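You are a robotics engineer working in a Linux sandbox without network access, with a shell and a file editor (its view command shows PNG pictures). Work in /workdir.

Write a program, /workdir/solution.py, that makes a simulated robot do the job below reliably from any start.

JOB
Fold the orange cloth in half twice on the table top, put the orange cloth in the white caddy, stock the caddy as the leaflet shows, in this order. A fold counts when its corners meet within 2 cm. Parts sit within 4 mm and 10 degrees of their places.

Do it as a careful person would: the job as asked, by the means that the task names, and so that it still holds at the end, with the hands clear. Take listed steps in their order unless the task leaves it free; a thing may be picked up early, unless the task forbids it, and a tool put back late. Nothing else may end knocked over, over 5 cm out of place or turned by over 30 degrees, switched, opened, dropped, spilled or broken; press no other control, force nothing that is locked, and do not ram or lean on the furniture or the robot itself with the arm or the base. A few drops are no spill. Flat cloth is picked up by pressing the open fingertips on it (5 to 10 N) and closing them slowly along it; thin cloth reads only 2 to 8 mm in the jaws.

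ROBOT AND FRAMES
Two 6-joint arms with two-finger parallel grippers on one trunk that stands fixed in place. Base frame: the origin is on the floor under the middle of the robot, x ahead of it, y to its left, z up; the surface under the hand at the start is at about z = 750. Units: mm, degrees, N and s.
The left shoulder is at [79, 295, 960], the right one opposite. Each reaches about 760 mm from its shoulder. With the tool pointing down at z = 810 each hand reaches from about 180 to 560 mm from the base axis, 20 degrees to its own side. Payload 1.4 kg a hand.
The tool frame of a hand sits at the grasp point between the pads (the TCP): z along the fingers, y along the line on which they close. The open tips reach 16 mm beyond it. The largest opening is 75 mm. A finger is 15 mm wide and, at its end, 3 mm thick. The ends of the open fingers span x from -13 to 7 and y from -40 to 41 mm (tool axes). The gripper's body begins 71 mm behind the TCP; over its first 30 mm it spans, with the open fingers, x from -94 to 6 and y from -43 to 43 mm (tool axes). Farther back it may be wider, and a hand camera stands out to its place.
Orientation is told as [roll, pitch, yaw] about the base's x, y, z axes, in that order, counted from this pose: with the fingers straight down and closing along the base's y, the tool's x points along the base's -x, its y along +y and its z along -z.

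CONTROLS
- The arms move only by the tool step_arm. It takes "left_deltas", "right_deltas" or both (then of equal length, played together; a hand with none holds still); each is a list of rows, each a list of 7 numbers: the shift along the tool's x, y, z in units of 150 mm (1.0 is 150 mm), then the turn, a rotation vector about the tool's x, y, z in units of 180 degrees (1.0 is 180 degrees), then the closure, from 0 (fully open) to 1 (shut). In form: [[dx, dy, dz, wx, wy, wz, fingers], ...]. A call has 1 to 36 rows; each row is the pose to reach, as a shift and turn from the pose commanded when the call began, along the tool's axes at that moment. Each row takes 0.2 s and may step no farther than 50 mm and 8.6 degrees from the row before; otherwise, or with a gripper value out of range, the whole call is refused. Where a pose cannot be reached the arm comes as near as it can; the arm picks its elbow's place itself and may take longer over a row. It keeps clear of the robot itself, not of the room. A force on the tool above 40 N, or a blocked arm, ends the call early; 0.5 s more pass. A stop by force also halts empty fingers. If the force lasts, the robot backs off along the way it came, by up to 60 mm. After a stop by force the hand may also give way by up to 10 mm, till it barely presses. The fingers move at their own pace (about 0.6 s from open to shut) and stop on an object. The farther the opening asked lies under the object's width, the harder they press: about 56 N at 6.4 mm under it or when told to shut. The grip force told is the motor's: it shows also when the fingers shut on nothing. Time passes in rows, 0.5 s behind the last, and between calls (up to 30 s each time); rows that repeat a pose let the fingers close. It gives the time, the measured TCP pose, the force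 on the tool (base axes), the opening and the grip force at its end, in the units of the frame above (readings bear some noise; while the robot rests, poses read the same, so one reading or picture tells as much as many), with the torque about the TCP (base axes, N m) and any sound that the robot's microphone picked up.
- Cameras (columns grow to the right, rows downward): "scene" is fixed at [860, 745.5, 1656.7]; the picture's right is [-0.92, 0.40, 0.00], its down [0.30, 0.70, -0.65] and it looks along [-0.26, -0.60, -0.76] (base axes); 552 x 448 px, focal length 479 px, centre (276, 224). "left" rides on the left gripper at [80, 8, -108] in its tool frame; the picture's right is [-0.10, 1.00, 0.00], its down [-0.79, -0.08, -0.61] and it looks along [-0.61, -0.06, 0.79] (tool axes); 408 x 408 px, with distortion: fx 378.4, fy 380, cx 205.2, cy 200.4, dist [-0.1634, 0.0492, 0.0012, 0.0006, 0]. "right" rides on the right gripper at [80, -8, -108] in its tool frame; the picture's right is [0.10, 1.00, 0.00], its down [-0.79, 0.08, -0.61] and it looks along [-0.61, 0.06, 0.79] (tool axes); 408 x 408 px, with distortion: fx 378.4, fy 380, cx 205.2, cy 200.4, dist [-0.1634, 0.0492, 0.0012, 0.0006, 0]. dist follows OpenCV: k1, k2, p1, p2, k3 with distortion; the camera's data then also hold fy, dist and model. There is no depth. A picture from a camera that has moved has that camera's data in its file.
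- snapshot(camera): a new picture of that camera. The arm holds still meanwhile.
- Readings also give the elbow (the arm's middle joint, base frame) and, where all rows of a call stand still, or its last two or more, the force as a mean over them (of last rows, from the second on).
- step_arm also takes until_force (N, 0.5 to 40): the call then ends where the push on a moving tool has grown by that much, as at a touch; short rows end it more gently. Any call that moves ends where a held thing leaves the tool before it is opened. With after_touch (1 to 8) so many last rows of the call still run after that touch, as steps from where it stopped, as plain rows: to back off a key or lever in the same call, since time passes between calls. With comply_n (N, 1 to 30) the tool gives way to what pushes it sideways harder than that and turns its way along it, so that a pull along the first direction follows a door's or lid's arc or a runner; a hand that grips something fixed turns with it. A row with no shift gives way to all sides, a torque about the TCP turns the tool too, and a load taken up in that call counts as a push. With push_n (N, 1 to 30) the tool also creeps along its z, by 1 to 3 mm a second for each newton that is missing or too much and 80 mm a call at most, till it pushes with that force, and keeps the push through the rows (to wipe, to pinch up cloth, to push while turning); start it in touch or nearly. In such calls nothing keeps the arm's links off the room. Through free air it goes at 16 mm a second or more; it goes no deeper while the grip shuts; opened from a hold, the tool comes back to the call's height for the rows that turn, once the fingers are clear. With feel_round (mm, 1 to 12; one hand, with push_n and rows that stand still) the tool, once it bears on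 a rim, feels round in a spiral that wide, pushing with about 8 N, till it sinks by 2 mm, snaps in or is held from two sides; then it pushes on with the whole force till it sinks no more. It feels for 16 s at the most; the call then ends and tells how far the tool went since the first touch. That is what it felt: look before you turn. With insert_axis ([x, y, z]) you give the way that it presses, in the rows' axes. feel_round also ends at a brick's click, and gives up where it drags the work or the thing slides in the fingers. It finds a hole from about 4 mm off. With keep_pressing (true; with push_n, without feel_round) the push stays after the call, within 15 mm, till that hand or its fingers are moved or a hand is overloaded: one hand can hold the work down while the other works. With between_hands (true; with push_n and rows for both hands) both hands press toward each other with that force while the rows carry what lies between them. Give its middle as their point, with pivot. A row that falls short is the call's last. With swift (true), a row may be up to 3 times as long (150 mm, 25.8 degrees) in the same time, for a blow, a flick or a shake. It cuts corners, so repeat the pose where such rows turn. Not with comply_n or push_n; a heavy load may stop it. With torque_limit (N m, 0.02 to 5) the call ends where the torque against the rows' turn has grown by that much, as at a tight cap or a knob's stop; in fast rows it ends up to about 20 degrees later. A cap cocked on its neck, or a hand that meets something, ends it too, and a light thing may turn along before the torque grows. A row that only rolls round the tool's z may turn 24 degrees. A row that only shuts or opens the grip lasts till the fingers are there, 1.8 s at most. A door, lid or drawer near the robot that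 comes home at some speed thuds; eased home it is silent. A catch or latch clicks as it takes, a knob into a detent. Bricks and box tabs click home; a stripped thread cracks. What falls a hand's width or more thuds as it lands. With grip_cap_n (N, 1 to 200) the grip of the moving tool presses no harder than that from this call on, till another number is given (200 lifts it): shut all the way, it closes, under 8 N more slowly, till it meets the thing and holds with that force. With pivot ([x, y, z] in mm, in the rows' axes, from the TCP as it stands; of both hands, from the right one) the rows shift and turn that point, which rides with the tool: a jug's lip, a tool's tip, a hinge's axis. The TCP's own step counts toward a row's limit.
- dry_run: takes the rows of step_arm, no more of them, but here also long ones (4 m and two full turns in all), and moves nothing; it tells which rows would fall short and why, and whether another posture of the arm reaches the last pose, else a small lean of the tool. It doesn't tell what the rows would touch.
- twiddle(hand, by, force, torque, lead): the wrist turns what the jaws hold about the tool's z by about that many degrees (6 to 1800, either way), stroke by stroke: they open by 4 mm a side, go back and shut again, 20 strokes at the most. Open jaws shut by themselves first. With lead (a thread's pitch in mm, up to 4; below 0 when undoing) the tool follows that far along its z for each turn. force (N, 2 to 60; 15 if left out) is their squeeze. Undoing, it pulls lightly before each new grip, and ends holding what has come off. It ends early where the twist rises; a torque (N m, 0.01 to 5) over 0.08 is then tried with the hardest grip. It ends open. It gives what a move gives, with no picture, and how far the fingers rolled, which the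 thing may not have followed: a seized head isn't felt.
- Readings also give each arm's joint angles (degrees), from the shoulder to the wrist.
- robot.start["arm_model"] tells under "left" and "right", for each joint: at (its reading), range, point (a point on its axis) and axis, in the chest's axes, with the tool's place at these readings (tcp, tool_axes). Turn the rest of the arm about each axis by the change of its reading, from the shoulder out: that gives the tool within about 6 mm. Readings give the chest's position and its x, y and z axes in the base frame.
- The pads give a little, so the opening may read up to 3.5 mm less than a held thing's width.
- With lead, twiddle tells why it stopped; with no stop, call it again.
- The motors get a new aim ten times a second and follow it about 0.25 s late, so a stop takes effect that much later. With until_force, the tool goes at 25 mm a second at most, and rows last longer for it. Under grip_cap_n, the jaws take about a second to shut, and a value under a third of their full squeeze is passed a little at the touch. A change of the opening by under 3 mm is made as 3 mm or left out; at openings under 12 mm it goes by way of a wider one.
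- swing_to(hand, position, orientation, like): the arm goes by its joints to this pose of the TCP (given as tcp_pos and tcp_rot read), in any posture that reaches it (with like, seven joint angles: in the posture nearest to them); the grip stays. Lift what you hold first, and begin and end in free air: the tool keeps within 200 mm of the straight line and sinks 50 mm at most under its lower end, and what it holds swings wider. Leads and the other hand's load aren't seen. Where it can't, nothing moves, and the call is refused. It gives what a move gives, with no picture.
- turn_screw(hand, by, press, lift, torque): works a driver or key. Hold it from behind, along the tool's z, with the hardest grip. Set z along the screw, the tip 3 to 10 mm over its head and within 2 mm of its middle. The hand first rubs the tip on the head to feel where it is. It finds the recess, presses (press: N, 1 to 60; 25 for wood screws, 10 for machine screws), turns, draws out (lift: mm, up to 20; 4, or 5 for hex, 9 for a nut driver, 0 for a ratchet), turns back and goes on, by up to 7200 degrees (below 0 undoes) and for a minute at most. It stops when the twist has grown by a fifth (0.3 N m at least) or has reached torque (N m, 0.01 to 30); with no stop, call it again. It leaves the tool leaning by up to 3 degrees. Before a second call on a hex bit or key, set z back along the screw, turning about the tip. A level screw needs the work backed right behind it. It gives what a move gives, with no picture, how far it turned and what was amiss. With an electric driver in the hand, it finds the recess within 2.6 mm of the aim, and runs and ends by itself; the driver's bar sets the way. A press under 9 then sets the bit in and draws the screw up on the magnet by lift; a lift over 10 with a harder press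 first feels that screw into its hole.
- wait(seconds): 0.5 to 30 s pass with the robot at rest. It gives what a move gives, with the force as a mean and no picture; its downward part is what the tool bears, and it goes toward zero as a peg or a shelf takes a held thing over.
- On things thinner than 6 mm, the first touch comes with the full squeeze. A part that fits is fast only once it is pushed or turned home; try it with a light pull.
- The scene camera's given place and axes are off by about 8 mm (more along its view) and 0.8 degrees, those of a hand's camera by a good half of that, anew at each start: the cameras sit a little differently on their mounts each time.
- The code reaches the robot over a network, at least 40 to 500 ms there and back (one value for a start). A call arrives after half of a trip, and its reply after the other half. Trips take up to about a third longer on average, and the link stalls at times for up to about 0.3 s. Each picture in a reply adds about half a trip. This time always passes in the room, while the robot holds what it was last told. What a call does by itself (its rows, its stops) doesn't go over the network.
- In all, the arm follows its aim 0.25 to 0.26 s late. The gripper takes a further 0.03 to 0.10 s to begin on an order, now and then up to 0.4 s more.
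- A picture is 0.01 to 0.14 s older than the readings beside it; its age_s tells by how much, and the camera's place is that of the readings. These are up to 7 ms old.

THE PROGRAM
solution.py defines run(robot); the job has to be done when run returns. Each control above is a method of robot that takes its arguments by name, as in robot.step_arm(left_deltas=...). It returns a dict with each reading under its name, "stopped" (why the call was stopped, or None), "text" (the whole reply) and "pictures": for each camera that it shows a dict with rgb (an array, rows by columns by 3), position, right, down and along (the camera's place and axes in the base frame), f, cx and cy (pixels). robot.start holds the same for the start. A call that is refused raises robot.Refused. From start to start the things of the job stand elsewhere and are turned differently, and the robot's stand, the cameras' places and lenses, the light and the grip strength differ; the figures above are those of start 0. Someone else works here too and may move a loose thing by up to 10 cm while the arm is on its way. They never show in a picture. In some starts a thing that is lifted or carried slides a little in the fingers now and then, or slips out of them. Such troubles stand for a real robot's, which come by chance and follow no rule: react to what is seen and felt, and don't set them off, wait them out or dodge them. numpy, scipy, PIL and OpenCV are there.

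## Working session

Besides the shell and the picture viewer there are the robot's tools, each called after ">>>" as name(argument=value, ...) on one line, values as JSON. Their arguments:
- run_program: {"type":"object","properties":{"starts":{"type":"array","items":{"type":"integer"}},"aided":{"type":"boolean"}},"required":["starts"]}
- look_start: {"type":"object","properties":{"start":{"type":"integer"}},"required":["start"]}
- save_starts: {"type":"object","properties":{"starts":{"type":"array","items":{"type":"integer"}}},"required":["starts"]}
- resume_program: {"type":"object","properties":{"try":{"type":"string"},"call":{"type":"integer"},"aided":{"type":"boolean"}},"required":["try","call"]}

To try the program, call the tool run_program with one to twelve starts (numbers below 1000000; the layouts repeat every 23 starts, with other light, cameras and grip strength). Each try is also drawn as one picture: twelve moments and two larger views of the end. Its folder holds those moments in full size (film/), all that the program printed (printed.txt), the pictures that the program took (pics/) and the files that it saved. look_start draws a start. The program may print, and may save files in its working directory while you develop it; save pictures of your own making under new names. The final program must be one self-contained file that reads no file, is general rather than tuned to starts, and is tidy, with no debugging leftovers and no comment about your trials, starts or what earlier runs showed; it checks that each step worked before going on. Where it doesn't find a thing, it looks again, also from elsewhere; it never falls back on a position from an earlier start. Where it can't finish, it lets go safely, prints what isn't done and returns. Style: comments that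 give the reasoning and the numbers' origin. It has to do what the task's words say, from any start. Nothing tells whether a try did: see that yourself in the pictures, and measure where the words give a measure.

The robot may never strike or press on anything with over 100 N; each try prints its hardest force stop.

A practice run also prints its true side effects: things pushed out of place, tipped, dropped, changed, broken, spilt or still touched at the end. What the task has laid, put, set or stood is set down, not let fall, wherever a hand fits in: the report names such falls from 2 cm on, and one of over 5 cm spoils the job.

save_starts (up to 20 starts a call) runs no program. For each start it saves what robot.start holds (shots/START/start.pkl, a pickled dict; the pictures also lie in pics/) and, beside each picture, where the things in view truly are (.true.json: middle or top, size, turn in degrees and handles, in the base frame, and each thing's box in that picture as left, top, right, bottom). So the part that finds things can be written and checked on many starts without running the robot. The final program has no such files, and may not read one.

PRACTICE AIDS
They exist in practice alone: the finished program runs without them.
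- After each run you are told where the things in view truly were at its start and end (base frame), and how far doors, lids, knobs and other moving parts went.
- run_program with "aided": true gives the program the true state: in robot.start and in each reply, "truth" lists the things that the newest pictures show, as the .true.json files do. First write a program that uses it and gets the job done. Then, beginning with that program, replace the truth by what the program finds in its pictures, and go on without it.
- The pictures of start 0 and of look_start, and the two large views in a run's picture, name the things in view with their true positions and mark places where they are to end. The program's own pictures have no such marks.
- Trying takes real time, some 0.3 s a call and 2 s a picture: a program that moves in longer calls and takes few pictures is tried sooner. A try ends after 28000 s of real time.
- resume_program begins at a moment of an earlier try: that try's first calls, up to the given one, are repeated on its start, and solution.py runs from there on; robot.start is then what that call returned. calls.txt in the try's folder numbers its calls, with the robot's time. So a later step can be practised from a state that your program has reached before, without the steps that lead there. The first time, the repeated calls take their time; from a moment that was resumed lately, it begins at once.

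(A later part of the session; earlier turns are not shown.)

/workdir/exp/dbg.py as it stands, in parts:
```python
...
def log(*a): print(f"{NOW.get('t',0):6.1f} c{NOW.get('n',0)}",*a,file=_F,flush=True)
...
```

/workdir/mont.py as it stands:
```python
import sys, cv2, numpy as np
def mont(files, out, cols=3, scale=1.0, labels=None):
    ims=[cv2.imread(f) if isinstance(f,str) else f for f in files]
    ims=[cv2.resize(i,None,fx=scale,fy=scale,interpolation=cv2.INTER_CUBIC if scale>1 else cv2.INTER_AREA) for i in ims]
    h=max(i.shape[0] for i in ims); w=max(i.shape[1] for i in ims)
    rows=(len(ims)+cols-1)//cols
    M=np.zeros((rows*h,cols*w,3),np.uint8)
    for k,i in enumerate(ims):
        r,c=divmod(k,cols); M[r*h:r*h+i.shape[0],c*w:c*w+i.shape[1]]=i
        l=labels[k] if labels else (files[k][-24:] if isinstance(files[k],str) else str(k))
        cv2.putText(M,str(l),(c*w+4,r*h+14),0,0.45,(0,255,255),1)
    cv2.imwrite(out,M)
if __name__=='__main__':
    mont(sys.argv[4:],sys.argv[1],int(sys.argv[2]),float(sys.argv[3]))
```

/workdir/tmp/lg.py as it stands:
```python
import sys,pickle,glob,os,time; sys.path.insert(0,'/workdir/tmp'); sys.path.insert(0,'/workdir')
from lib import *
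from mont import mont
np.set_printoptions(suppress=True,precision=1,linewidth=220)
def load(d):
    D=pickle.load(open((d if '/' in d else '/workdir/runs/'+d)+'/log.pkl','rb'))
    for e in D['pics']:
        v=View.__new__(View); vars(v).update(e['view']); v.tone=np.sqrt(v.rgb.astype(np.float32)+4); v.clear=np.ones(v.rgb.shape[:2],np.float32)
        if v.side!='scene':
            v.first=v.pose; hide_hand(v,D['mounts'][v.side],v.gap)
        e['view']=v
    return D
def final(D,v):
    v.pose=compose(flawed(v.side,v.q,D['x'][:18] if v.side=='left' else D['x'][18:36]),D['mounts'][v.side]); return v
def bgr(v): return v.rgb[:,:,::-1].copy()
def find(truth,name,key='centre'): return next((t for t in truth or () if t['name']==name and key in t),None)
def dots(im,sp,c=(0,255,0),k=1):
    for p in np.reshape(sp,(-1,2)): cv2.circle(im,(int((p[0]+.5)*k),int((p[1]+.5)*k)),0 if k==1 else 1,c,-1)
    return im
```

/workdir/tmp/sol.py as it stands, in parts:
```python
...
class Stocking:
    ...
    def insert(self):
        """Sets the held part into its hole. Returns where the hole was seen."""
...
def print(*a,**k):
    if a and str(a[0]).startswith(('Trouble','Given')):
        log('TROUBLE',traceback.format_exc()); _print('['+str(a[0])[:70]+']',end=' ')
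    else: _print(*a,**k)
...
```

```bash
cd /workdir; cat src/80_stock.py
```

```text
# ------------------------------------------------------------------ stocking the caddy

CADDY_MIDDLE = vec(0, (TRAY_BACK + BLOCK_BACK) / 2, 0)
CADDY_WEIGHT = vec(0, 70, 0)    # about where it bears: the block and the bottles are the heavy end
# The caddy's way (x, y, turn) in the room's frame. It is turned near the edge, where its corners,
# 177 from its middle, clear the things behind the strip.
TURNING = vec((90, 140, 0), (150, 108, -35), (190, 108, -60))


def at_height_of(pose, other, above):
    """A pose moved straight up or down to `above` mm over another."""
    return at_height(pose[0], other[0][2] + above), pose[1]


class Stocking:
    """The holes are beyond the reach of an upright hand. So the caddy is drawn to the place where the
    cloth lay, with its holes toward the parts, and is put back afterwards."""

    def __init__(self, kit):
        self.kit, self.survey, self.room = kit, kit.survey, kit.room
        self.home = None    # where the caddy was taken from

    def spot(self):
        """The caddy's middle and turn in the room's frame."""
        place, axes = relative(self.room.frame, self.survey.caddy)
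        return np.r_[(place + axes @ CADDY_MIDDLE)[:2], heading(axes[:, 0])]

    def pose(self, spots):
        axes = self.room.frame[1] @ about(Z, spots[..., 2])
        return self.room.at(spots[..., 0], spots[..., 1]) - axes @ CADDY_MIDDLE, axes

    def seat(self, part, caddy=None):
        """Where a part's foot belongs."""
        return carried(caddy or self.survey.caddy, vec(HOLE_X[self.kit.parts.index(part)], HOLE_Y, BLOCK_TOP - HOLE_DEPTH))

    def follow(self):
        for part in self.kit.seated:
            self.kit.note(part, (self.seat(part), np.eye(3)))

    def locate(self, arm):
        """Looks for the caddy around where it is thought to be."""
        views = []
        for attempt in range(4):
            views.append(self.survey.look(arm, self.survey.caddy_corners(), 320 + 50 * attempt, earlier=views))
            view = views[-1].without(self.kit.balls())
            if self.survey.see_caddy(view, 30):
                return self.follow()
            score, spot = spot_caddy(view)    # someone may have moved it
            if score > 0.58 or attempt == 1:
                self.survey.guess(self.survey.CADDY, spot if score > 0.58 else self.survey.x[self.survey.CADDY],
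                                  np.diag(vec(20, 20, 6) ** 2))
                self.follow()
                if self.survey.see_caddy(views[-1].without(self.kit.balls()), 48):
                    return self.follow()
        raise Trouble("the caddy was lost from sight")

    def wall_grip(self, spots):
        """The arm and the grip on one of the tray's walls, in the caddy's frame, that suit the whole way."""
        side = CADDY_HALF - WALL / 2
        walls = np.array([*[(s * side, y, 90) for s in (-1, 1) for y in range(-75, 60, 20)],
                          *[(x, TRAY_BACK + WALL / 2, 0) for x in range(-100, 101, 25)]])
        grips = grid(range(len(walls)), (0, 180), range(-35, 46, 5))
        walls = walls[grips[:, 0].astype(int)]
        # The fingertips end 4 mm above the tray's floor.
        local = placed(np.c_[walls[:, :2], np.full(len(walls), TRAY_FLOOR + 7)], tool(walls[:, 2] + grips[:, 1], grips[:, 2]))
        riders = [part.name for part in self.kit.seated]
        # Drawn along a line that passes far from its weight, the caddy twists the soft wrist and stays behind.
        poses = self.pose(spots)
        steps = np.einsum("ni,nij->nj", np.diff(poses[0] + poses[1] @ CADDY_WEIGHT, axis=0), poses[1][1:])
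        levers = np.cross(local[0][:, None] - CADDY_WEIGHT, unit(steps))[..., 2]
        best = (np.inf, None, None)
        for arm in self.kit.arms:
            rooms = np.min([joint_room(arm.joints(compose(self.pose(spot), local))) for spot in spots], 0)
            tried = np.argsort(-rooms.min(1))[:150]
            costs = (np.maximum(20 - rooms[tried], 0) ** 2).sum(1) / 100 + 1000 * (rooms[tried].min(1) < 2)
            costs += ((levers[tried] / 60) ** 2).mean(1)
            but = ("caddy", self.room.other(arm).side)
            for i, spot in enumerate(spots):
                poses = compose(self.pose(spot), chosen(local, tried))
                costs += self.room.strain(arm, poses, 26, (*but, *riders, "cloth") if i else but) / (len(spots) if i else 1)
            if costs.min() < best[0]:
                best = costs.min(), arm, chosen(local, tried[costs.argmin()])
        if best[0] > 500:
            raise Trouble("no hand can draw the caddy")
        return best[1:]

    def draw(self, marks):
        """Slides the caddy through these spots by a wall of its tray."""
        for attempt in range(3):
            way = np.vstack([self.spot(), marks])
            way[0, 2] = way[1, 2] + wrap(way[0, 2] - way[1, 2])
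            spots = np.vstack([np.linspace(a, b, int(max(norm(b - a) / 25, 2)), endpoint=False)
                               for a, b in zip(way[:-1], way[1:])] + [way[-1]])
            arm, local = self.wall_grip(spots)
            self.room.park(self.room.other(arm))
            self.room.travel(arm, shifted(compose(self.survey.caddy, local), 55 * Z), opening=FULL_GAP)
            if not self.survey.see_caddy(self.survey.picture(arm).without(self.kit.balls()), 18):
                self.locate(arm)
                self.room.travel(arm, shifted(compose(self.survey.caddy, local), 55 * Z))
            self.home = self.spot() if self.home is None else self.home
            grasp = compose(self.survey.caddy, local)
            arm.move(shifted(grasp, 22 * Z), speed=100, opening=26)
            arm.move(grasp, speed=50)
            grip({arm: [0] * 2}, grip_cap_n=200)
            if 0.8 < arm.gap < 9 and apart(arm.pose, grasp)[0] < 7:
                path = [compose(self.pose(spot), local) for spot in spots[1:]]
                if not arm.move(*path, speed=70, free=False):
                    for _ in range(2):    # the soft arm lags behind: pull on by as much
                        arm.move(path[-1], speed=40, free=False, onward=True)
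                arm.relax()
            place, axes = compose(arm.pose, inverted(local))
            moved = compose((place, axes), inverted(self.survey.caddy))
            self.survey.guess(self.survey.CADDY, np.r_[place[:2], heading(axes[:, 0])], np.diag(vec(12, 12, 5) ** 2))
            self.follow()
            if "cloth" in self.room.things:
                self.room.things["cloth"][:, :2] = carried(moved, self.room.things["cloth"][:, :3])[:, :2]
            grip({arm: [24] * 2})
            arm.move(shifted(arm.pose, 20 * Z), shifted(arm.pose, 60 * Z), speed=100)
            self.locate(arm)
            off = self.spot() - marks[-1]
            if norm(off[:2]) < 24 + 8 * attempt and abs(wrap(off[2])) < 12:
                return
            # Go on with the mark after the one that it has got to.
            marks = marks[min(norm(way - self.spot()).argmin(), len(marks) - 1):]
        raise Trouble("the caddy could not be drawn to its place")

    def bring(self):
        # The parts' board reaches up to 140 mm to the left of the brush.
        lefts = self.room.local(self.kit.balls()[:, :3])[:, 0] - self.kit.balls()[:, 3]
        limit = min(lefts.min() - 18, self.room.local(self.kit.parts[-1].pose[0])[0] - 140)
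        self.draw(np.vstack([TURNING, (np.clip(limit - CADDY_HALF, 200, 300), 140, -90)]))

    def put_back(self):
        self.draw(np.vstack([TURNING[::-1], self.home]))

    def sight_seat(self, part, view, pose, guess, search):
        """A part's seat as this very picture shows it, which is free of the arm's errors; or None. It is
        within `search` mm of `guess`, and the part is at `pose`."""
        caddy, eye, seat = self.survey.caddy, view.pose[0], self.seat(part)
        points, tangents = caddy_edges((eye - caddy[0]) @ caddy[1], 3)
        points, tangents = carried(caddy, points), tangents @ caddy[1].T
        useful = (norm(points - seat - HOLE_DEPTH * Z) < 60) & ~part.covers(points, eye, pose)
        for other in self.kit.others(part):
            useful &= ~other.covers(points, eye)
        spots, steps = view.across(points, tangents)
        useful &= view.shows(spots)
        points, steps = points[useful], steps[useful]
        if len(points) < 15:
            return None
        white, shifts = view.tone.min(2), guess - seat + grid(*[range(-search, search + 1)] * 2, [0])
        (du, dv), tried = slopes(white, 2.0), view.project(points + shifts[:, None])
        score = np.clip(pick(du, tried) * steps[:, 0] + pick(dv, tried) * steps[:, 1], -0.1, 0.4).sum(1)
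        shift, image = shifts[score.argmax()], cv2.GaussianBlur(white, (0, 0), 0.9)
        for reach in (4, 2.5):
            found, weight = view.edges(image, view.project(points + shift), steps, reach, lambda d: d / 0.5)
            shift, miss, _ = robust_fit(lambda x: ((view.project(points + x) - found) * steps).sum(1) * weight,
                                        shift, reach / 3, (guess - seat, vec(search, search, 0.1) / 2))
        good = (weight > 0.4) & (abs(miss) < 1.2)
        return seat + shift if good.sum() > max(12, 0.35 * len(points)) else None

    def insert(self):
        """Sets the held part into its hole. Returns where the hole was seen."""
        kit, arm, part = self.kit, self.kit.arm, self.kit.part
        for _ in range(2):
            pose = kit.setting(self.seat(part))
            self.room.travel(arm, shifted(pose, (HOLE_DEPTH + 40) * Z), speed=170)
            view = self.survey.picture(arm)
            kit.in_hand(view)
            foot = self.sight_seat(part, view, kit.held, self.seat(part), 12)
            if foot is not None:
                break
            self.locate(arm)
        else:
            raise Trouble(f"the hole for the {part.name} is not seen")
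        arm.move(shifted(kit.setting(foot, pose), (HOLE_DEPTH + 20) * Z), speed=50)
        felt = False
        for _ in range(5):
            view = self.survey.picture(arm)
            kit.in_hand(view, felt)
            seen = self.sight_seat(part, view, kit.held, foot, 4)
            foot = foot if seen is None else seen
            pose = kit.setting(foot, pose)
            self.hover(foot + (HOLE_DEPTH + 7) * Z, pose)
            arm.move(at_height_of(arm.pose, pose, HOLE_DEPTH - 11), speed=25, free=False, onward=True)
            if (arm.pose[0] - pose[0])[2] < HOLE_DEPTH - 6:
                # The hole leads now: go straight down from where it has put the hand, rocking if it jams.
                down = at_height_of(arm.pose, pose, -6)
                arm.move(down, speed=35, free=False, onward=True)
                for depth in (2, 8):
                    if (arm.pose[0] - pose[0])[2] > 4:
                        arm.move(*[shifted(down, 3 * toward(a) - depth * Z) for a in range(0, 400, 60)],
                                 shifted(down, -depth * Z), speed=30, free=False)
                if (arm.pose[0] - pose[0])[2] < 14:
                    return foot
            if (arm.pose[0] - pose[0])[2] > HOLE_DEPTH - 12:
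                # It stands on the rim, which tells how deep it is in the grip.
                kit.holding(relative(arm.pose, (at_height(kit.held[0], foot[2] + HOLE_DEPTH - 1), kit.held[1])))
                felt = True
            arm.move(at_height_of(arm.pose, kit.setting(foot, pose), HOLE_DEPTH + 14), speed=40, free=False)
        raise Trouble(f"the {part.name} does not enter its hole")

    def hover(self, point, pose):
        """Brings the held part's foot from above to a point. The rim's chamfer catches it from 3 mm off,
        and the sticking joints scatter as much, so the hand comes down anew until it is well within."""
        arm, drift = self.kit.arm, np.zeros(3)
        for attempt in range(12):
            aim = self.kit.setting(point - drift, pose)
            arm.move(shifted(aim, 13 * Z), aim, speed=45, free=False)
            miss = self.kit.held[0] - point
            if norm(miss[:2]) < 1.2 + 0.12 * attempt and miss[2] > -5:
                break
            drift += 0.6 * miss

    def sits(self, part, view, guess):
        """Whether a picture shows a part down in its hole; None if it cannot tell."""
        foot = self.sight_seat(part, view, (guess, np.eye(3)), guess, 3)
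        foot = guess if foot is None else foot
        pose, share = part.fit(view, (foot, np.eye(3)), (1.5, 1.5, 12, 2, 2), self.kit.others(part), HOLE_DEPTH + 1)
        return None if share < 0 else share > SEEN and norm(pose[0] - foot) < 9

    def stock(self, part):
        kit = self.kit
        if kit.part is None:
            if part.pose is None:
                kit.find([part], 420)
            if norm((part.pose[0] - self.seat(part))[:2]) < 15 and part.upright:    # it has got there after all
                kit.seated.append(part)
                return self.follow()
            if not part.upright and not part.slim:
                kit.clear(part)
            goals, heights = [(self.seat(part), np.eye(3))], (GRIP_HEIGHTS[part.name],)
            if not part.upright and kit.plan(part, goals, heights) is None:
                kit.lay_out(part, lambda: kit.plan(part, goals, heights))
            kit.take(part, goals, heights)
        foot = self.insert()
        if not self.sits(part, kit.release(), foot):
            kit.note(part, None)
            raise Trouble(f"the {part.name} does not sit in its hole")
        kit.seated.append(part)
        self.follow()
```

```bash
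cd /workdir; grep -n "TABLE_END =\|TABLE_END,\s.*=\|BOARD.*=" src/*.py | head; grep -a "PIC" runs/064_start2574/log.txt | head -12 | cut -c1-100;  grep -a "PIC" runs/064_start2560/log.txt | head -8 | cut -c1-100; cat show.py; grep -n "def warmth" -A8 src/*.py; python - <<'EOF'
import json,glob
for n in (21,16,7):
    for f in glob.glob(f'/workdir/shots/{n}/pics/*.true.json'):
        for t in json.load(open(f))['things']:
            if 'board' in t['name'] or 'table' in t['name']: print(n,t)
EOF
```

```text
src/50_survey.py:5:TABLE_END = 715.0    # mm from the caddy's middle to the table's right end
src/60_parts.py:10:BOARD = 6.0    # the height of the grey board on which most parts stand
   4.1 c5 PIC 0 left begin
   7.3 c7 PIC 1 left calibrate
  11.8 c9 PIC 2 left calibrate
  15.5 c11 PIC 3 left calibrate
  20.2 c13 PIC 4 left calibrate
  26.0 c15 PIC 5 left begin
  29.6 c17 PIC 6 left calibrate
  32.5 c19 PIC 7 left calibrate
  35.7 c21 PIC 8 left begin
  44.8 c24 PIC 9 right calibrate
  47.0 c26 PIC 10 right calibrate
  53.4 c28 PIC 11 right calibrate
   6.7 c5 PIC 0 left begin
   9.2 c7 PIC 1 left calibrate
  14.7 c9 PIC 2 left calibrate
  17.7 c11 PIC 3 left begin
  26.6 c14 PIC 4 right calibrate
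  33.3 c16 PIC 5 right calibrate
  35.4 c18 PIC 6 right calibrate
  39.1 c20 PIC 7 right begin
import sys; sys.path.insert(0,'/workdir/tmp')
from lg import *
# show.py cols scale run i,j,k [run i,j,k ...]
cols,scale=int(sys.argv[1]),float(sys.argv[2]); ims=[];lb=[]
for run,idx in zip(sys.argv[3::2],sys.argv[4::2]):
    L=pickle.load(open(f'runs/{run}/log.pkl','rb'))['pics']
    for i in map(int,idx.split(',')):
        im=L[i]['view']['rgb'][:,:,::-1]; s=L[i]['view']['side']
        ims.append(im[:340] if s!='scene' else im[60:400,100:508]); lb.append(f'{run[9:]}:{i}{s[0]}')
mont(ims,'tmp/a.png',cols,scale,lb)
src/50_survey.py:8:def warmth(view):
src/50_survey.py-9-    """High on wood and on the cloth, about zero on the floor and on all that is grey."""
src/50_survey.py-10-    return view.tone[..., 0] - view.tone[..., 2]
src/50_survey.py-11-
src/50_survey.py-12-
src/50_survey.py-13-def redness(view):
src/50_survey.py-14-    return cv2.GaussianBlur(view.tone[..., 0] - view.tone[..., 1], (0, 0), 0.8)
src/50_survey.py-15-
src/50_survey.py-16-
21 {'name': 'table top', 'top': [750.0, 552.0, 750.0], 'size': [885.0, 1273.0], 'yaw': 0.0}
21 {'name': 'kit board', 'centre': [415.0, 90.0, 769.0], 'size': [120.0, 200.0, 38.0], 'yaw': -91.0, 'tilt': 0, 'foot_top_z': [750.0, 788.0], 'box': [325, 216, 405, 269]}
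21 {'name': 'table top', 'top': [750.0, 552.0, 750.0], 'size': [885.0, 1273.0], 'yaw': 0.0}
21 {'name': 'kit board', 'centre': [415.0, 90.0, 769.0], 'size': [120.0, 200.0, 38.0], 'yaw': -91.0, 'tilt': 0, 'foot_top_z': [750.0, 788.0]}
21 {'name': 'table top', 'top': [750.0, 552.0, 750.0], 'size': [885.0, 1273.0], 'yaw': 0.0}
21 {'name': 'kit board', 'centre': [415.0, 90.0, 769.0], 'size': [120.0, 200.0, 38.0], 'yaw': -91.0, 'tilt': 0, 'foot_top_z': [750.0, 788.0], 'box': [-10, 99, 93, 250]}
16 {'name': 'table top', 'top': [850.0, -140.0, 750.0], 'size': [885.0, 1273.0], 'yaw': -45.0}
16 {'name': 'kit board', 'centre': [306.0, -244.0, 769.0], 'size': [120.0, 200.0, 38.0], 'yaw': -138.0, 'tilt': 0, 'foot_top_z': [750.0, 788.0], 'box': [297, 114, 380, 174]}
16 {'name': 'table top', 'top': [850.0, -140.0, 750.0], 'size': [885.0, 1273.0], 'yaw': -45.0}
16 {'name': 'kit board', 'centre': [306.0, -244.0, 769.0], 'size': [120.0, 200.0, 38.0], 'yaw': -138.0, 'tilt': 0, 'foot_top_z': [750.0, 788.0], 'box': [99, -13, 342, 140]}
16 {'name': 'table top', 'top': [850.0, -140.0, 750.0], 'size': [885.0, 1273.0], 'yaw': -45.0}
16 {'name': 'kit board', 'centre': [306.0, -244.0, 769.0], 'size': [120.0, 200.0, 38.0], 'yaw': -138.0, 'tilt': 0, 'foot_top_z': [750.0, 788.0], 'box': [-9, 62, 13, 112]}
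7 {'name': 'table top', 'top': [920.0, 72.0, 750.0], 'size': [885.0, 1273.0], 'yaw': -45.0}
7 {'name': 'kit board', 'centre': [388.0, -32.0, 769.0], 'size': [120.0, 200.0, 38.0], 'yaw': -149.0, 'tilt': 0, 'foot_top_z': [750.0, 788.0], 'box': [268, 314, 361, 372]}
7 {'name': 'table top', 'top': [920.0, 72.0, 750.0], 'size': [885.0, 1273.0], 'yaw': -45.0}
7 {'name': 'kit board', 'centre': [388.0, -32.0, 769.0], 'size': [120.0, 200.0, 38.0], 'yaw': -149.0, 'tilt': 0, 'foot_top_z': [750.0, 788.0]}
7 {'name': 'table top', 'top': [920.0, 72.0, 750.0], 'size': [885.0, 1273.0], 'yaw': -45.0}
7 {'name': 'kit board', 'centre': [388.0, -32.0, 769.0], 'size': [120.0, 200.0, 38.0], 'yaw': -149.0, 'tilt': 0, 'foot_top_z': [750.0, 788.0], 'box': [-10, 38, 150, 230]}
```

```bash
cd /workdir; for r in 2574 2560 2569; do grep -a "PIC.*find" runs/064_start$r/log.txt | head -5 | cut -c1-60; done; cat > exp/lv.py <<'EOF'
import sys,pickle,numpy as np
sys.path.insert(0,'/workdir/tmp')
L=pickle.load(open('runs/064_start2574/log.pkl','rb'))
print(L.keys(), L['pics'][13].keys(), L['pics'][13]['view'].keys())
EOF
python exp/lv.py; cat exp/dbg.py | head -70
```

```text
dict_keys(['pics', 'start', 'x', 'cov', 'mounts', 'frame']) dict_keys(['view', 'truth', 't', 'x', 'mounts', 'frame', 'tool', 'tag']) dict_keys(['rgb', 'size', 'focal', 'centre', 'dist', 'pose', 'side', 'q', 'gap', 'n', 'likeness'])


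# ---- development only
import pickle, os, time, traceback
np.set_printoptions(suppress=True,precision=1,linewidth=220)
LOG=[]; NOW={}; _F=open('log.txt','w')
START=int(os.getcwd().split('start')[-1]) if 'start' in os.getcwd() else int(os.environ.get('K',0))
def log(*a): print(f"{NOW.get('t',0):6.1f} c{NOW.get('n',0)}",*a,file=_F,flush=True)
def extra(r): return ' '.join(l for l in r['text'].split('\n') if not l.startswith(('left_','right_','chest','time_s','stopped','truth','left joints','right joints')))[:200]
class Spy:
    def __init__(s,r): s.r=r; s.start=r.start; s.Refused=r.Refused; NOW['robot']=s; NOW['truth']=r.start.get('truth')
    def __getattr__(s,n):
        def f(**k):
            o=getattr(s.r,n)(**k); NOW['t']=o.get('time_s',NOW.get('t',0)); NOW['n']=NOW.get('n',0)+1; NOW['reply']=o
            if n=='snapshot': NOW['truth']=o.get('truth')
            return o
        return f
def loc(p): 
    r=NOW['S'].room
    return p if r.frame is None else r.local(p)
_drive=drive
def drive(paths,free=True,**o):
    s=_drive(paths,free,**o)
    for a,p in paths.items():
        log('  go',a.side[0],len(p),loc(fingertips(a)),'e',a.pose[0]-p[-1][0],turn_of(a.pose[1]@p[-1][1].T),'F',a.force,'gap',a.gap,s or '',extra(NOW['reply']) if s else '')
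    return s
_grip=grip
def grip(o,**k):
    s=_grip(o,**k); log('  grip',[(a.side[0],round(r[-1],1),a.gap) for a,r in o.items()],k or '',s or ''); return s
_init=Survey.__init__
def init(s,*a): NOW['S']=s; _init(s,*a)
Survey.__init__=init
_picture=Survey.picture
def picture(s,arm):
    v=_picture(s,arm); LOG.append(dict(view=v,truth=NOW['truth'],t=NOW.get('t'),x=s.x.copy(),mounts=dict(s.mounts),frame=s.room.frame,tool=arm.pose,tag=traceback.extract_stack()[-3].name)); v.n=len(LOG)-1
    log('PIC',len(LOG)-1,arm.side,LOG[-1]['tag']); return v
Survey.picture=picture
def scene():
    v=View(NOW['robot'].snapshot(camera='scene')['pictures']['scene']); v.side='scene'
    LOG.append(dict(view=v,truth=NOW['truth'],t=NOW.get('t'),frame=NOW['S'].room.frame,tag='scene')); return len(LOG)-1
def traced(cls,name,show=lambda r:r):
    f=getattr(cls,name)
    def g(*a,**k):
        t=time.process_time(); r=f(*a,**k); log(name,show(r),f'{time.process_time()-t:.2f}s'); return r
    setattr(cls,name,g)
traced(Survey,'see_caddy'); traced(Survey,'see_edge'); traced(Room,'route',lambda r:(len(r[0]),round(r[1],1))); traced(Survey,'vantage',lambda r:r is not None)
def find(truth,name,key='centre'):
    return next((t for t in truth or () if t['name']==name and key in t),None)
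def save():
    out=[dict(e,view={k:x for k,x in vars(e['view']).items() if k not in('tone','clear')}) for e in LOG]
    S=NOW.get('S')
    pickle.dump(dict(pics=out,start=NOW['robot'].start.get('truth'),x=S and S.x,cov=S and S.cov,mounts=S and S.mounts,frame=S and S.room.frame),open('log.pkl','wb'))
```

```bash
cd /workdir; python - <<'EOF'
import pickle
for r in (2574,2560,2569):
    L=pickle.load(open(f'runs/064_start{r}/log.pkl','rb'))['pics']
    print(r,[(i,e['tag'][:5]) for i,e in enumerate(L[:24])])
EOF
cat tmp/lg.py
```

```text
2574 [(0, 'begin'), (1, 'calib'), (2, 'calib'), (3, 'calib'), (4, 'calib'), (5, 'begin'), (6, 'calib'), (7, 'calib'), (8, 'begin'), (9, 'calib'), (10, 'calib'), (11, 'calib'), (12, 'begin'), (13, 'begin'), (14, 'clear'), (15, 'clear'), (16, 'set_d'), (17, 'measu'), (18, 'measu'), (19, 'g'), (20, 'g'), (21, 'measu'), (22, 'scoop'), (23, 'scoop')]
2560 [(0, 'begin'), (1, 'calib'), (2, 'calib'), (3, 'begin'), (4, 'calib'), (5, 'calib'), (6, 'calib'), (7, 'begin'), (8, 'begin'), (9, 'begin'), (10, 'clear'), (11, 'clear'), (12, 'set_d'), (13, 'measu'), (14, 'g'), (15, 'g'), (16, 'measu'), (17, 'measu'), (18, 'scoop'), (19, 'scoop'), (20, 'g'), (21, 'scoop'), (22, 'g'), (23, 'g')]
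2569 [(0, 'begin'), (1, 'calib'), (2, 'calib'), (3, 'begin'), (4, 'calib'), (5, 'calib'), (6, 'calib'), (7, 'begin'), (8, 'begin'), (9, 'begin'), (10, 'lay_o'), (11, 'lay_o'), (12, 'clear'), (13, 'clear'), (14, 'set_d'), (15, 'clear'), (16, 'clear'), (17, 'set_d'), (18, 'measu'), (19, 'measu'), (20, 'g'), (21, 'g'), (22, 'measu'), (23, 'scoop')]
import sys,pickle,glob,os,time; sys.path.insert(0,'/workdir/tmp'); sys.path.insert(0,'/workdir')
from lib import *
from mont import mont
np.set_printoptions(suppress=True,precision=1,linewidth=220)
def load(d):
    D=pickle.load(open((d if '/' in d else '/workdir/runs/'+d)+'/log.pkl','rb'))
    for e in D['pics']:
        v=View.__new__(View); vars(v).update(e['view']); v.tone=np.sqrt(v.rgb.astype(np.float32)+4); v.clear=np.ones(v.rgb.shape[:2],np.float32)
        if v.side!='scene':
            v.first=v.pose; hide_hand(v,D['mounts'][v.side],v.gap)
        e['view']=v
    return D
def final(D,v):
    v.pose=compose(flawed(v.side,v.q,D['x'][:18] if v.side=='left' else D['x'][18:36]),D['mounts'][v.side]); return v
def bgr(v): return v.rgb[:,:,::-1].copy()
def find(truth,name,key='centre'): return next((t for t in truth or () if t['name']==name and key in t),None)
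def dots(im,sp,c=(0,255,0),k=1):
    for p in np.reshape(sp,(-1,2)): cv2.circle(im,(int((p[0]+.5)*k),int((p[1]+.5)*k)),0 if k==1 else 1,c,-1)
    return im
```

```bash
cd /workdir; python show.py 3 1.0 064_start2574 12,13,16 064_start2560 7,8,9 064_start2569 7,8,9
```

```text
(no output)
```

View /workdir/tmp/a.png

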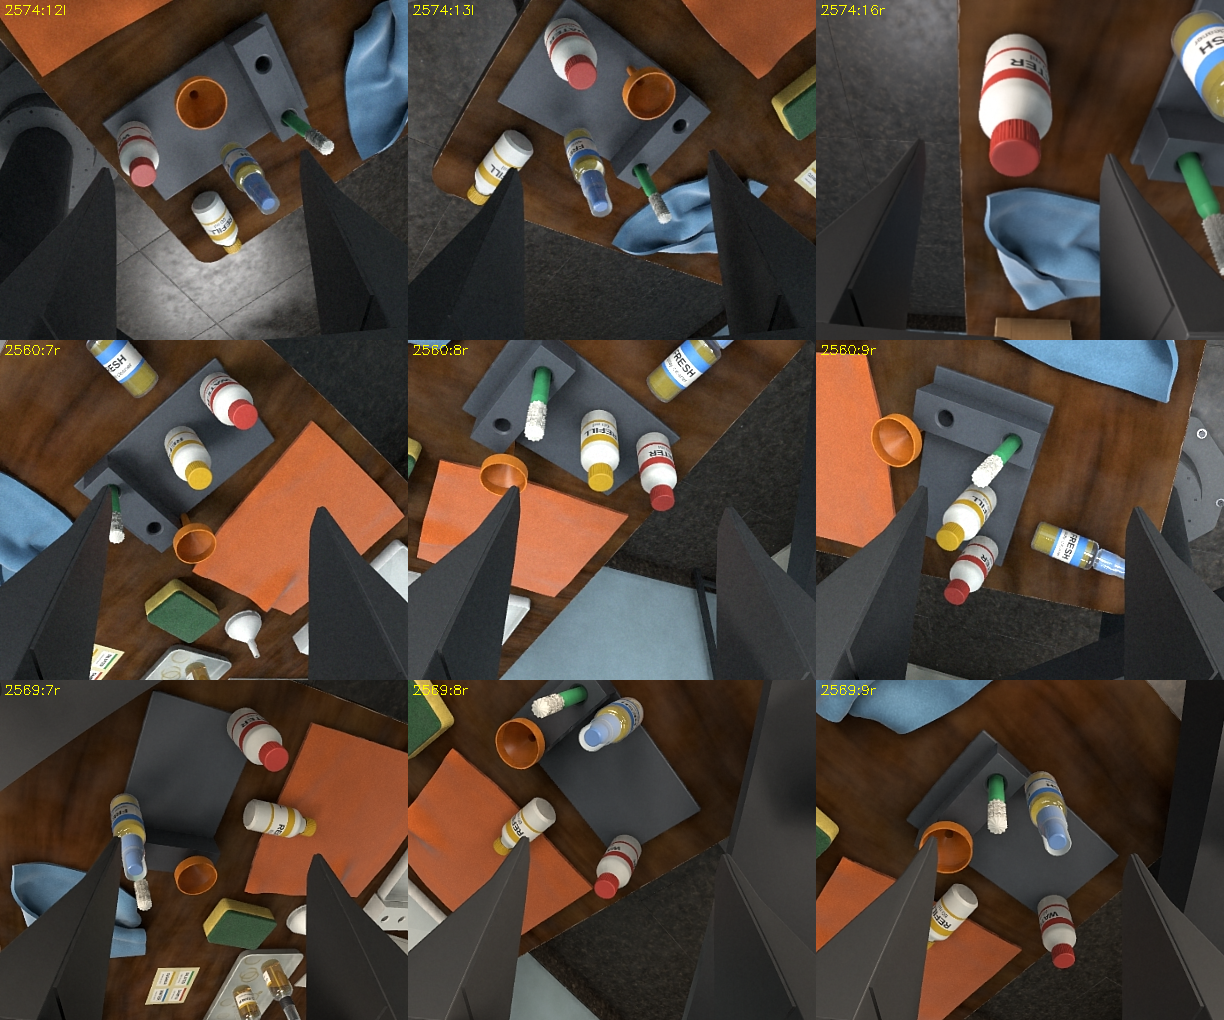

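```bash
cd /workdir; awk '$1>376 && $1<402' runs/064_start2574/log.txt | cut -c1-200 | head -50
```

```text
 376.3 c188   go l 5 [388.  222.  130.9] e [ 0.5  0.9 -1.2] [ 0.   0.1 -0.2] F [ 0.2 -0.1 -1.8] gap 63.4  
 376.3 c189 PIC 57 left stock
 376.3 c189 ## sight_seat (array([ 4. , -0.5,  0. ]), array([391.1, 242.3,   4. ])) 0.0s
 376.3 c189 ## sits spray True 0.1s
 376.3 c189 @@ spr
 376.3 c189 ## plan refill bottle ('right', -15, array([-0., -2., 60.]), array([578.2, 123.9,   6. ])) 0.2s
 376.3 c189 ## plan refill bottle ('right', -15, array([-0., -2., 60.]), array([578.2, 123.9,   6. ])) 0.1s
 376.3 c189 route (18, np.float64(0.0)) 0.00s
 380.9 c190   go r 18 [720.1  57.3  25.8] e [-2.1 -1.9 -4.7] [-1.   1.1 -0.4] F [ 0.4 -0.8  1. ] gap 73.8  
 380.9 c191 PIC 58 right clear
 380.9 c191 ## check refill bottle 0.22 [604.4  54.5  18. ] [-8.6  6.3  0. ] 0.0 0.0s
 380.9 c191 vantage True 0.05s
 380.9 c191 route (5, np.float64(0.0)) 0.00s
 383.3 c192   go l 8 [525.   49.7 247.4] e [ 0.5 -0.7  3.4] [-0.  -0.6 -0. ] F [ 1.7 -1.   1.6] gap 75.0  
 383.3 c193 PIC 59 left take
 383.3 c193 vantage True 0.04s
 383.3 c193 route (20, np.float64(0.0)) 0.00s
 386.8 c194   go l 14 [641.3  53.8 256.6] e [ 0.2 -0.1 -1.3] [ 0.3 -0.4 -0.8] F [-1.7  2.  -1.2] gap 75.0  
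 386.8 c195 PIC 60 left take
 386.8 c195 ## check refill bottle -1.0 [358. 244.   3.] [0. 0. 0.] 3.0 0.0s
 386.8 c195 ## check refill bottle 0.13 [357.3 248.    3. ] [4.  0.6 0. ] 3.0 0.0s
 386.8 c195 ## check refill bottle 0.84 [609.7  67.9  18. ] [ 4.6 -2.1 -3. ] 0.0 0.0s
 386.8 c195 ## check refill bottle 0.85 [605.9  67.3  18. ] [ 3.9  1.7 -3. ] 0.0 0.0s
 386.8 c195 ## plan refill bottle ('right', -15, array([-0., -2., 60.]), array([578.2, 123.9,   6. ])) 0.1s
 386.8 c195 route (2, np.float64(0.0)) 0.00s
 388.4 c196   go r 2 [716.9  61.   27.2] e [-1.9 -1.5 -3.4] [-0.2  0.4 -0.2] F [-0.8 -0.9  2. ] gap 73.8  
 388.4 c197 PIC 61 right clear
 388.4 c197 ## check refill bottle 0.17 [601.5  59.7  18. ] [-7.8  6.4  0. ] 0.0 0.0s
 388.4 c197 vantage True 0.05s
 388.4 c197 route (1, np.float64(0.0)) 0.00s
 389.6 c198   go l 2 [642.   54.1 261.1] e [ 0.3 -0.6  3.1] [-0.4 -0.5  0.1] F [ 1.8 -1.2  1.1] gap 75.0  
 389.6 c199 PIC 62 left take
 389.6 c199 vantage True 0.04s
 389.6 c199 route (20, np.float64(0.0)) 0.00s
 393.1 c200   go l 14 [524.1  48.1 242.8] e [-1.   0.1 -1.1] [0.1 0.2 1. ] F [ 1.6 -1.4  1. ] gap 75.0  
 393.1 c201 PIC 63 left take
 393.1 c201 ## check refill bottle 0.17 [420.8 250.4   3. ] [-1.6  1.3  0. ] 3.0 0.0s
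 393.1 c201 ## check refill bottle -1.0 [422. 252.   3.] [0. 0. 0.] 3.0 0.0s
 393.1 c201 ## check refill bottle 0.86 [606.5  68.   18. ] [ 4.7  1.1 -3. ] 0.0 0.0s
 393.1 c201 ## check refill bottle 0.84 [609.9  67.5  18. ] [ 4.1 -2.3 -3. ] 0.0 0.0s
 393.1 c201 ## plan refill bottle ('right', -15, array([-0., -2., 60.]), array([578.2, 123.9,   6. ])) 0.2s
 393.1 c201 route (1, np.float64(0.0)) 0.00s
 394.7 c202   go r 2 [714.2  71.9  36.4] e [8.9 1.3 5.7] [ 0.3 -1.8  0.1] F [ 0.1 -0.2 -1.2] gap 73.8  
 394.7 c203 PIC 64 right clear
 394.7 c203 ## check refill bottle 0.17 [604.   59.2  18. ] [-8.5  4.3  0. ] 0.0 0.0s
 394.7 c203 vantage True 0.05s
 394.7 c203 route (1, np.float64(0.0)) 0.00s
 395.9 c204   go l 2 [523.9  48.8 243.9] e [-0.2  0.4 -0.1] [-0.   0.4  0.1] F [-1.3  1.5 -0.9] gap 75.0  
 395.9 c205 PIC 65 left take
 395.9 c205 vantage True 0.04s
```

```bash
cd /workdir; awk '$1>682 && $1<735' runs/064_start2574/log.txt | grep -av "^ *File\|^    \|^route\| route " | cut -c1-170 | head -50; echo; awk '$1>420 && $1<470' runs/064_start2560/log.txt | grep -av "^ *File\|^    \| route " | cut -c1-170 | head -70
```

```text
 683.7 c463   go l 5 [485.9 103.4  79.5] e [-7.3 -0.1 -3.6] [ 0.6  1.5 -0.8] F [-1.3 -0.5  1.6] gap 74.9  
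 683.7 c464 PIC 188 left stock
 683.7 c464 ## check funnel 0.0 [485.8 119.8   6. ] [0. 0. 0.] 6.0 0.0s
 683.7 c464 vantage True 0.05s
 685.9 c465   go l 7 [449.1  41.3 254.1] e [-1.2 -1.4  0.7] [-0.3 -0.1  0.9] F [-0.2  0.9 -1.1] gap 74.9  
 685.9 c466 PIC 189 left take
 685.9 c466 vantage True 0.04s
 689.0 c467   go l 12 [400.9 129.5 256.3] e [ 2.8 -1.4 -0.9] [-0.5 -0.5  0.7] F [-2.3  0.6 -0.8] gap 74.9  
 689.0 c468 PIC 190 left take
 689.0 c468 ## check funnel 0.05 [488.   82.9   3. ] [-1.1 -2.   0. ] 3.0 0.0s
 689.0 c468 ## check funnel 0.0 [486.  84.   3.] [0. 0. 0.] 3.0 0.0s
 689.0 c468 ## check funnel 0.91 [487.2 125.6   4. ] [ 8.6 -2.1 -3. ] 0.0 0.0s
 689.0 c468 ## check funnel 0.88 [488.2 122.    4. ] [ 5. -3. -3.] 0.0 0.0s
 689.0 c468 ## plan funnel ('right', 45, array([-3., -5., 68.]), array([392.6,  82.5,   4. ])) 0.2s
 694.1 c469   go l 20 [142.2 -54.5 236.3] e [ 0.1 -0.   2. ] [ 0.7  0.  -0.3] F [1.  0.6 1. ] gap 74.9  
 699.3 c470   go r 22 [497.6  38.9  75.4] e [-1.8  2.4  1.4] [0.7 0.8 0.7] F [0.7 0.4 0.3] gap 73.8  
 699.3 c471 PIC 191 right stock
 699.3 c471 ## check funnel 0.78 [483.6 116.5  10. ] [-7.2  4.3  6. ] 6.0 0.0s
 701.0 c472   go r 4 [483.   55.4  41.5] e [-0.2  0.4  0.8] [0.1 0.1 0.4] F [-1.1 -2.3  0.7] gap 63.8  
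 702.4 c473   go r 4 [478.3  63.9  26.6] e [-0.  -0.2  0.9] [0.4 0.1 0.1] F [-1.7 -1.8  0.7] gap 63.8  
 704.2 c474   grip [('r', 0, 43.5)] {'grip_cap_n': 45} 
 706.0 c475   go r 6 [477.8  65.3  68.5] e [ 0.2 -1.4 -4.2] [-0.4  0.2  0. ] F [ 0.  -0.3 -1.8] gap 43.5  
 711.2 c476   go r 22 [390.   82.2 129.6] e [-2.9  1.4 -0.8] [-0.3  0.8  1.3] F [-1.1 -2.7 -0.2] gap 43.5  
 711.2 c477 PIC 192 right stock
 711.2 c477 ## in_hand True [41.6  0.8 53.5] -136.3 [390.   78.8  74.6] 0.1s
 711.2 c477 ## sight_seat None 0.0s
 711.2 c477 vantage True 0.05s
 714.6 c478   go r 13 [351.5  11.3 217.1] e [-1.2  0.6 -1.8] [-0.3 -0.3  1.1] F [1.1 3.4 0. ] gap 43.5  
 714.6 c479 PIC 193 right locate
 714.6 c479 see_caddy True 0.06s
 714.6 c479 ## locate [293.  141.  -89.2] 0.1s
 718.0 c480   go r 13 [390.7  84.9 130.5] e [0.2 0.3 0.2] [ 0.7  1.1 -0.1] F [-0.1 -0.9 -1. ] gap 43.5  
 718.0 c481 PIC 194 right stock
 718.0 c481 ## in_hand True [41.5  0.9 53.6] -136.3 [390.9  80.3  76. ] 0.1s
 718.0 c481 ## sight_seat None 0.0s
 718.0 c481 vantage True 0.05s
 721.2 c482   go r 12 [349.3  13.  218.8] e [ 0.7  1.8 -0.2] [ 0.1 -1.   1.1] F [1.2 4.1 0.3] gap 43.5  
 721.2 c483 PIC 195 right locate
 721.2 c483 see_caddy True 0.07s
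 721.2 c483 ## locate [293.  140.8 -89.2] 0.1s
 721.2 c483 TROUBLE Traceback (most recent call last):
 721.2 c484 PIC 196 right recover
 721.2 c484 ## in_hand True [41.4  0.8 53.9] -136.7 [306.1  -7.3 193.1] 0.1s
 724.9 c485   go r 13 [389.8  81.9 132.8] e [-2.5  0.8  2.3] [0.2 0.5 0.4] F [-0.5 -3.6 -0.4] gap 43.5  
 724.9 c486 PIC 197 right stock
 724.9 c486 ## in_hand True [41.6  1.  53.8] -136.5 [390.4  77.2  77.7] 0.1s
 724.9 c486 ## sight_seat None 0.0s
 724.9 c486 vantage True 0.05s
 728.3 c487   go r 13 [352.3  13.3 218.3] e [ 1.1 -1.1 -0.5] [-0.3 -0.6  1. ] F [1.6 3.5 1.4] gap 43.5  
 728.3 c488 PIC 198 right locate

 422.5 c226   go l 8 [464.6 195.9  89.9] e [-1.  -0.2  9.8] [-0.2 -0.4 -0.3] F [ 1.6 -1.   0.5] gap 75.0  
 422.5 c227 PIC 62 left stock
 422.5 c227 ## check funnel 0.45 [462.5 213.6   0. ] [ 6.  -6.4 -3. ] 0.0 0.0s
 424.2 c228   go l 4 [463.8 210.   64.5] e [ 0.7 -1.4  1.7] [-0.1 -0.3 -0. ] F [-2.7  3.5  0.6] gap 64.3  
 425.7 c229   go l 4 [463.1 211.1  43.2] e [-1.1  0.5 -2.1] [0.5 0.3 0.1] F [-2.5  2.4  0.5] gap 64.3  
 427.6 c230   grip [('l', 0, 44.3)] {'grip_cap_n': 45} 
 429.4 c231   go l 6 [461.4 213.8  88.7] e [0.4 0.8 0.5] [-0.3 -0.3 -0. ] F [-1.8 -0.4 -0.9] gap 44.3  
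 432.3 c232   go l 11 [393.6  78.8 122.2] e [0.8 0.3 3. ] [-0.2 -0.6  0.1] F [-0.2  0.2  0.2] gap 44.3  
 432.3 c233 PIC 63 left stock
 432.3 c233 ## in_hand True [ 7.5 -1.4 58.9] -171.5 [396.2  85.1  78.4] 0.1s
 432.3 c233 ## sight_seat (array([-0.9, -1.8, -0. ]), array([396.2,  78.6,   4. ])) 0.0s
 434.1 c234   go l 4 [394.6  77.5 100.3] e [-0.7  0.9  1.1] [-0.2 -0.1 -0.1] F [-1.5  2.  -0.2] gap 44.3  
 434.1 c235 PIC 64 left stock
 434.1 c235 ## in_hand True [-13.6  -1.7  71.1] 177.9 [408.3  97.5  48. ] 0.3s
 434.1 c235 ## sight_seat (array([-1. , -1.3, -0. ]), array([395.9,  78.2,   4. ])) 0.0s
 436.6 c236   go l 7 [386.8  71.9  99.1] e [ 3.2 -2.6  0.5] [-0.6 -1.1 -0. ] F [0.3 0.6 1.2] gap 44.3  
 438.3 c237   go l 5 [386.8  70.3  99.6] e [ 4.7 -3.4  1.4] [-0.6 -1.3  0.1] F [ 0.5 -0.4  1.2] gap 44.3  
 439.9 c238   go l 5 [387.7  66.8  96.3] e [ 3.9 -2.7 -1.1] [-0.6 -0.9  0.1] F [-0.6 -0.1  0.5] gap 44.3  
 441.6 c239   go l 5 [387.6  66.2  82.3] e [-0.5  0.5  1.7] [-0.2 -0.2 -0. ] F [0.2 0.5 0.6] gap 44.3  
 443.5 c240   go l 6 [388.   65.2  69.3] e [-0.8  0.4 15.8] [0.1 0.4 0. ] F [ 0.2 -1.4 11.1] gap 44.3  
 445.9 c241   go l 9 [386.9  64.7  69.5] e [-0.5  1.5 17.9] [ 0.3 -0.1  0.3] F [ 0.2 -1.7  6.7] gap 44.3  
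 448.6 c242   go l 10 [387.6  65.6  68.8] e [-0.6  0.4 23.2] [-0.1 -0.8  0.3] F [ 0.6 -1.4  9.4] gap 44.3  
 449.7 c243   go l 2 [387.8  65.8  69.8] e [-0.  -0.3  1. ] [ 0.  -0.1 -0. ] F [ 0.4 -1.   6.4] gap 44.3  
 452.2 c244   grip [('l', np.float64(58.0), 58.0)]  
 453.8 c245   go l 5 [388.1  67.5 106.4] e [ 2.5 -0.1  1. ] [-0.3 -0.2  0.1] F [-0.3  0.9  0.2] gap 58.0  
 454.9 c246   go l 2 [389.4  69.6  91.7] e [ 2.5 -2.9 -0.4] [-0.4 -0.3  0.2] F [0. 0. 1.] gap 75.0  
 454.9 c247 PIC 65 left stock
 454.9 c247 ## sight_seat (array([-0.7, -1.3, -0. ]), array([395.7,  78.4,   4. ])) 0.0s
 454.9 c247 ## sits funnel False 0.0s
 454.9 c247 TROUBLE Traceback (most recent call last):
 454.9 c247 vantage True 0.06s
 458.9 c248   go l 15 [534.7  62.3 234.9] e [0.9 1.9 2. ] [ 0.2 -0.2 -0.7] F [ 0.4  0.  -0.7] gap 75.0  
 458.9 c249 PIC 66 left stock
 458.9 c249 vantage True 0.05s
 461.9 c250   go l 10 [551.4  47.6 220.4] e [-0.9  0.6  2.9] [-0.3 -0.6 -0.6] F [ 2.1 -1.4  0.4] gap 75.0  
 461.9 c251 PIC 67 left stock
 461.9 c251 ## check funnel 0.28 [399.3  84.7   6. ] [-3.2  1.4  3. ] 6.0 0.0s
 461.9 c251 ## check funnel 0.24 [402.8  85.6   6. ] [-5.2 -1.6  3. ] 6.0 0.0s
 461.9 c251 ## check funnel 0.67 [331.7 110.3  10. ] [-3.1 -6.2  3. ] 6.0 0.0s
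 461.9 c251 ## check funnel 0.54 [322.3 106.5  10. ] [1.  3.2 3. ] 6.0 0.0s
 461.9 c251 ## plan funnel None 0.3s
 461.9 c251 ## plan funnel None 0.0s
 461.9 c251 ## plan funnel None 0.0s
 461.9 c251 ## plan funnel ('left', -55, array([-2., -6., 67.]), array([394.3,  78. ,   4. ])) 0.1s
 461.9 c251 ## plan funnel ('left', -55, array([-2., -6., 67.]), array([394.3,  78. ,   4. ])) 0.1s
 461.9 c251 ## plan funnel ('left', -45, array([ 2., -5., 68.]), array([394.3,  78. ,   4. ])) 0.1s
 461.9 c251 ## plan funnel None 0.1s
 461.9 c251 ## plan funnel None 0.1s
 461.9 c251 ## plan funnel None 0.1s
 461.9 c251 ## plan funnel ('right', -40, array([-2., -5., 68.]), array([394.3,  78. ,   4. ])) 0.1s
 461.9 c251 ## plan funnel ('right', -35, array([ 1., -5., 69.]), array([394.3,  78. ,   4. ])) 0.1s
 461.9 c251 ## plan funnel None 0.0s
 461.9 c251 ## plan funnel None 0.0s
 461.9 c251 ## plan funnel None 0.1s
 461.9 c251 ## plan funnel None 0.0s
 461.9 c251 ## plan funnel None 0.0s
 461.9 c251 ## plan funnel ('left', -55, array([-2., -6., 67.]), array([394.3,  78. ,   4. ])) 0.1s
 461.9 c251 ## plan funnel ('left', -25, array([-0., -3., 69.]), array([394.3,  78. ,   4. ])) 0.1s
 461.9 c251 ## plan funnel ('left', -25, array([ 1., -3., 69.]), array([394.3,  78. ,   4. ])) 0.1s
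 461.9 c251 ## plan funnel None 0.1s
 461.9 c251 ## plan funnel None 0.1s
 461.9 c251 ## plan funnel ('right', -60, array([-2., -7., 66.]), array([394.3,  78. ,   4. ])) 0.1s
 461.9 c251 ## plan funnel ('right', -40, array([-1., -5., 68.]), array([394.3,  78. ,   4. ])) 0.1s
 461.9 c251 ## plan funnel ('right', -60, array([-2., -7., 66.]), array([394.3,  78. ,   4. ])) 0.1s
 461.9 c251 ## plan funnel ('right', -60, array([-2., -7., 66.]), array([394.3,  78. ,   4. ])) 0.1s
 461.9 c251 ## plan funnel None 0.0s
 461.9 c251 ## plan funnel None 0.1s
 461.9 c251 TROUBLE Traceback (most recent call last):
 461.9 c251 TROUBLE Traceback (most recent call last):
 461.9 c251 ## plan funnel None 0.2s
```

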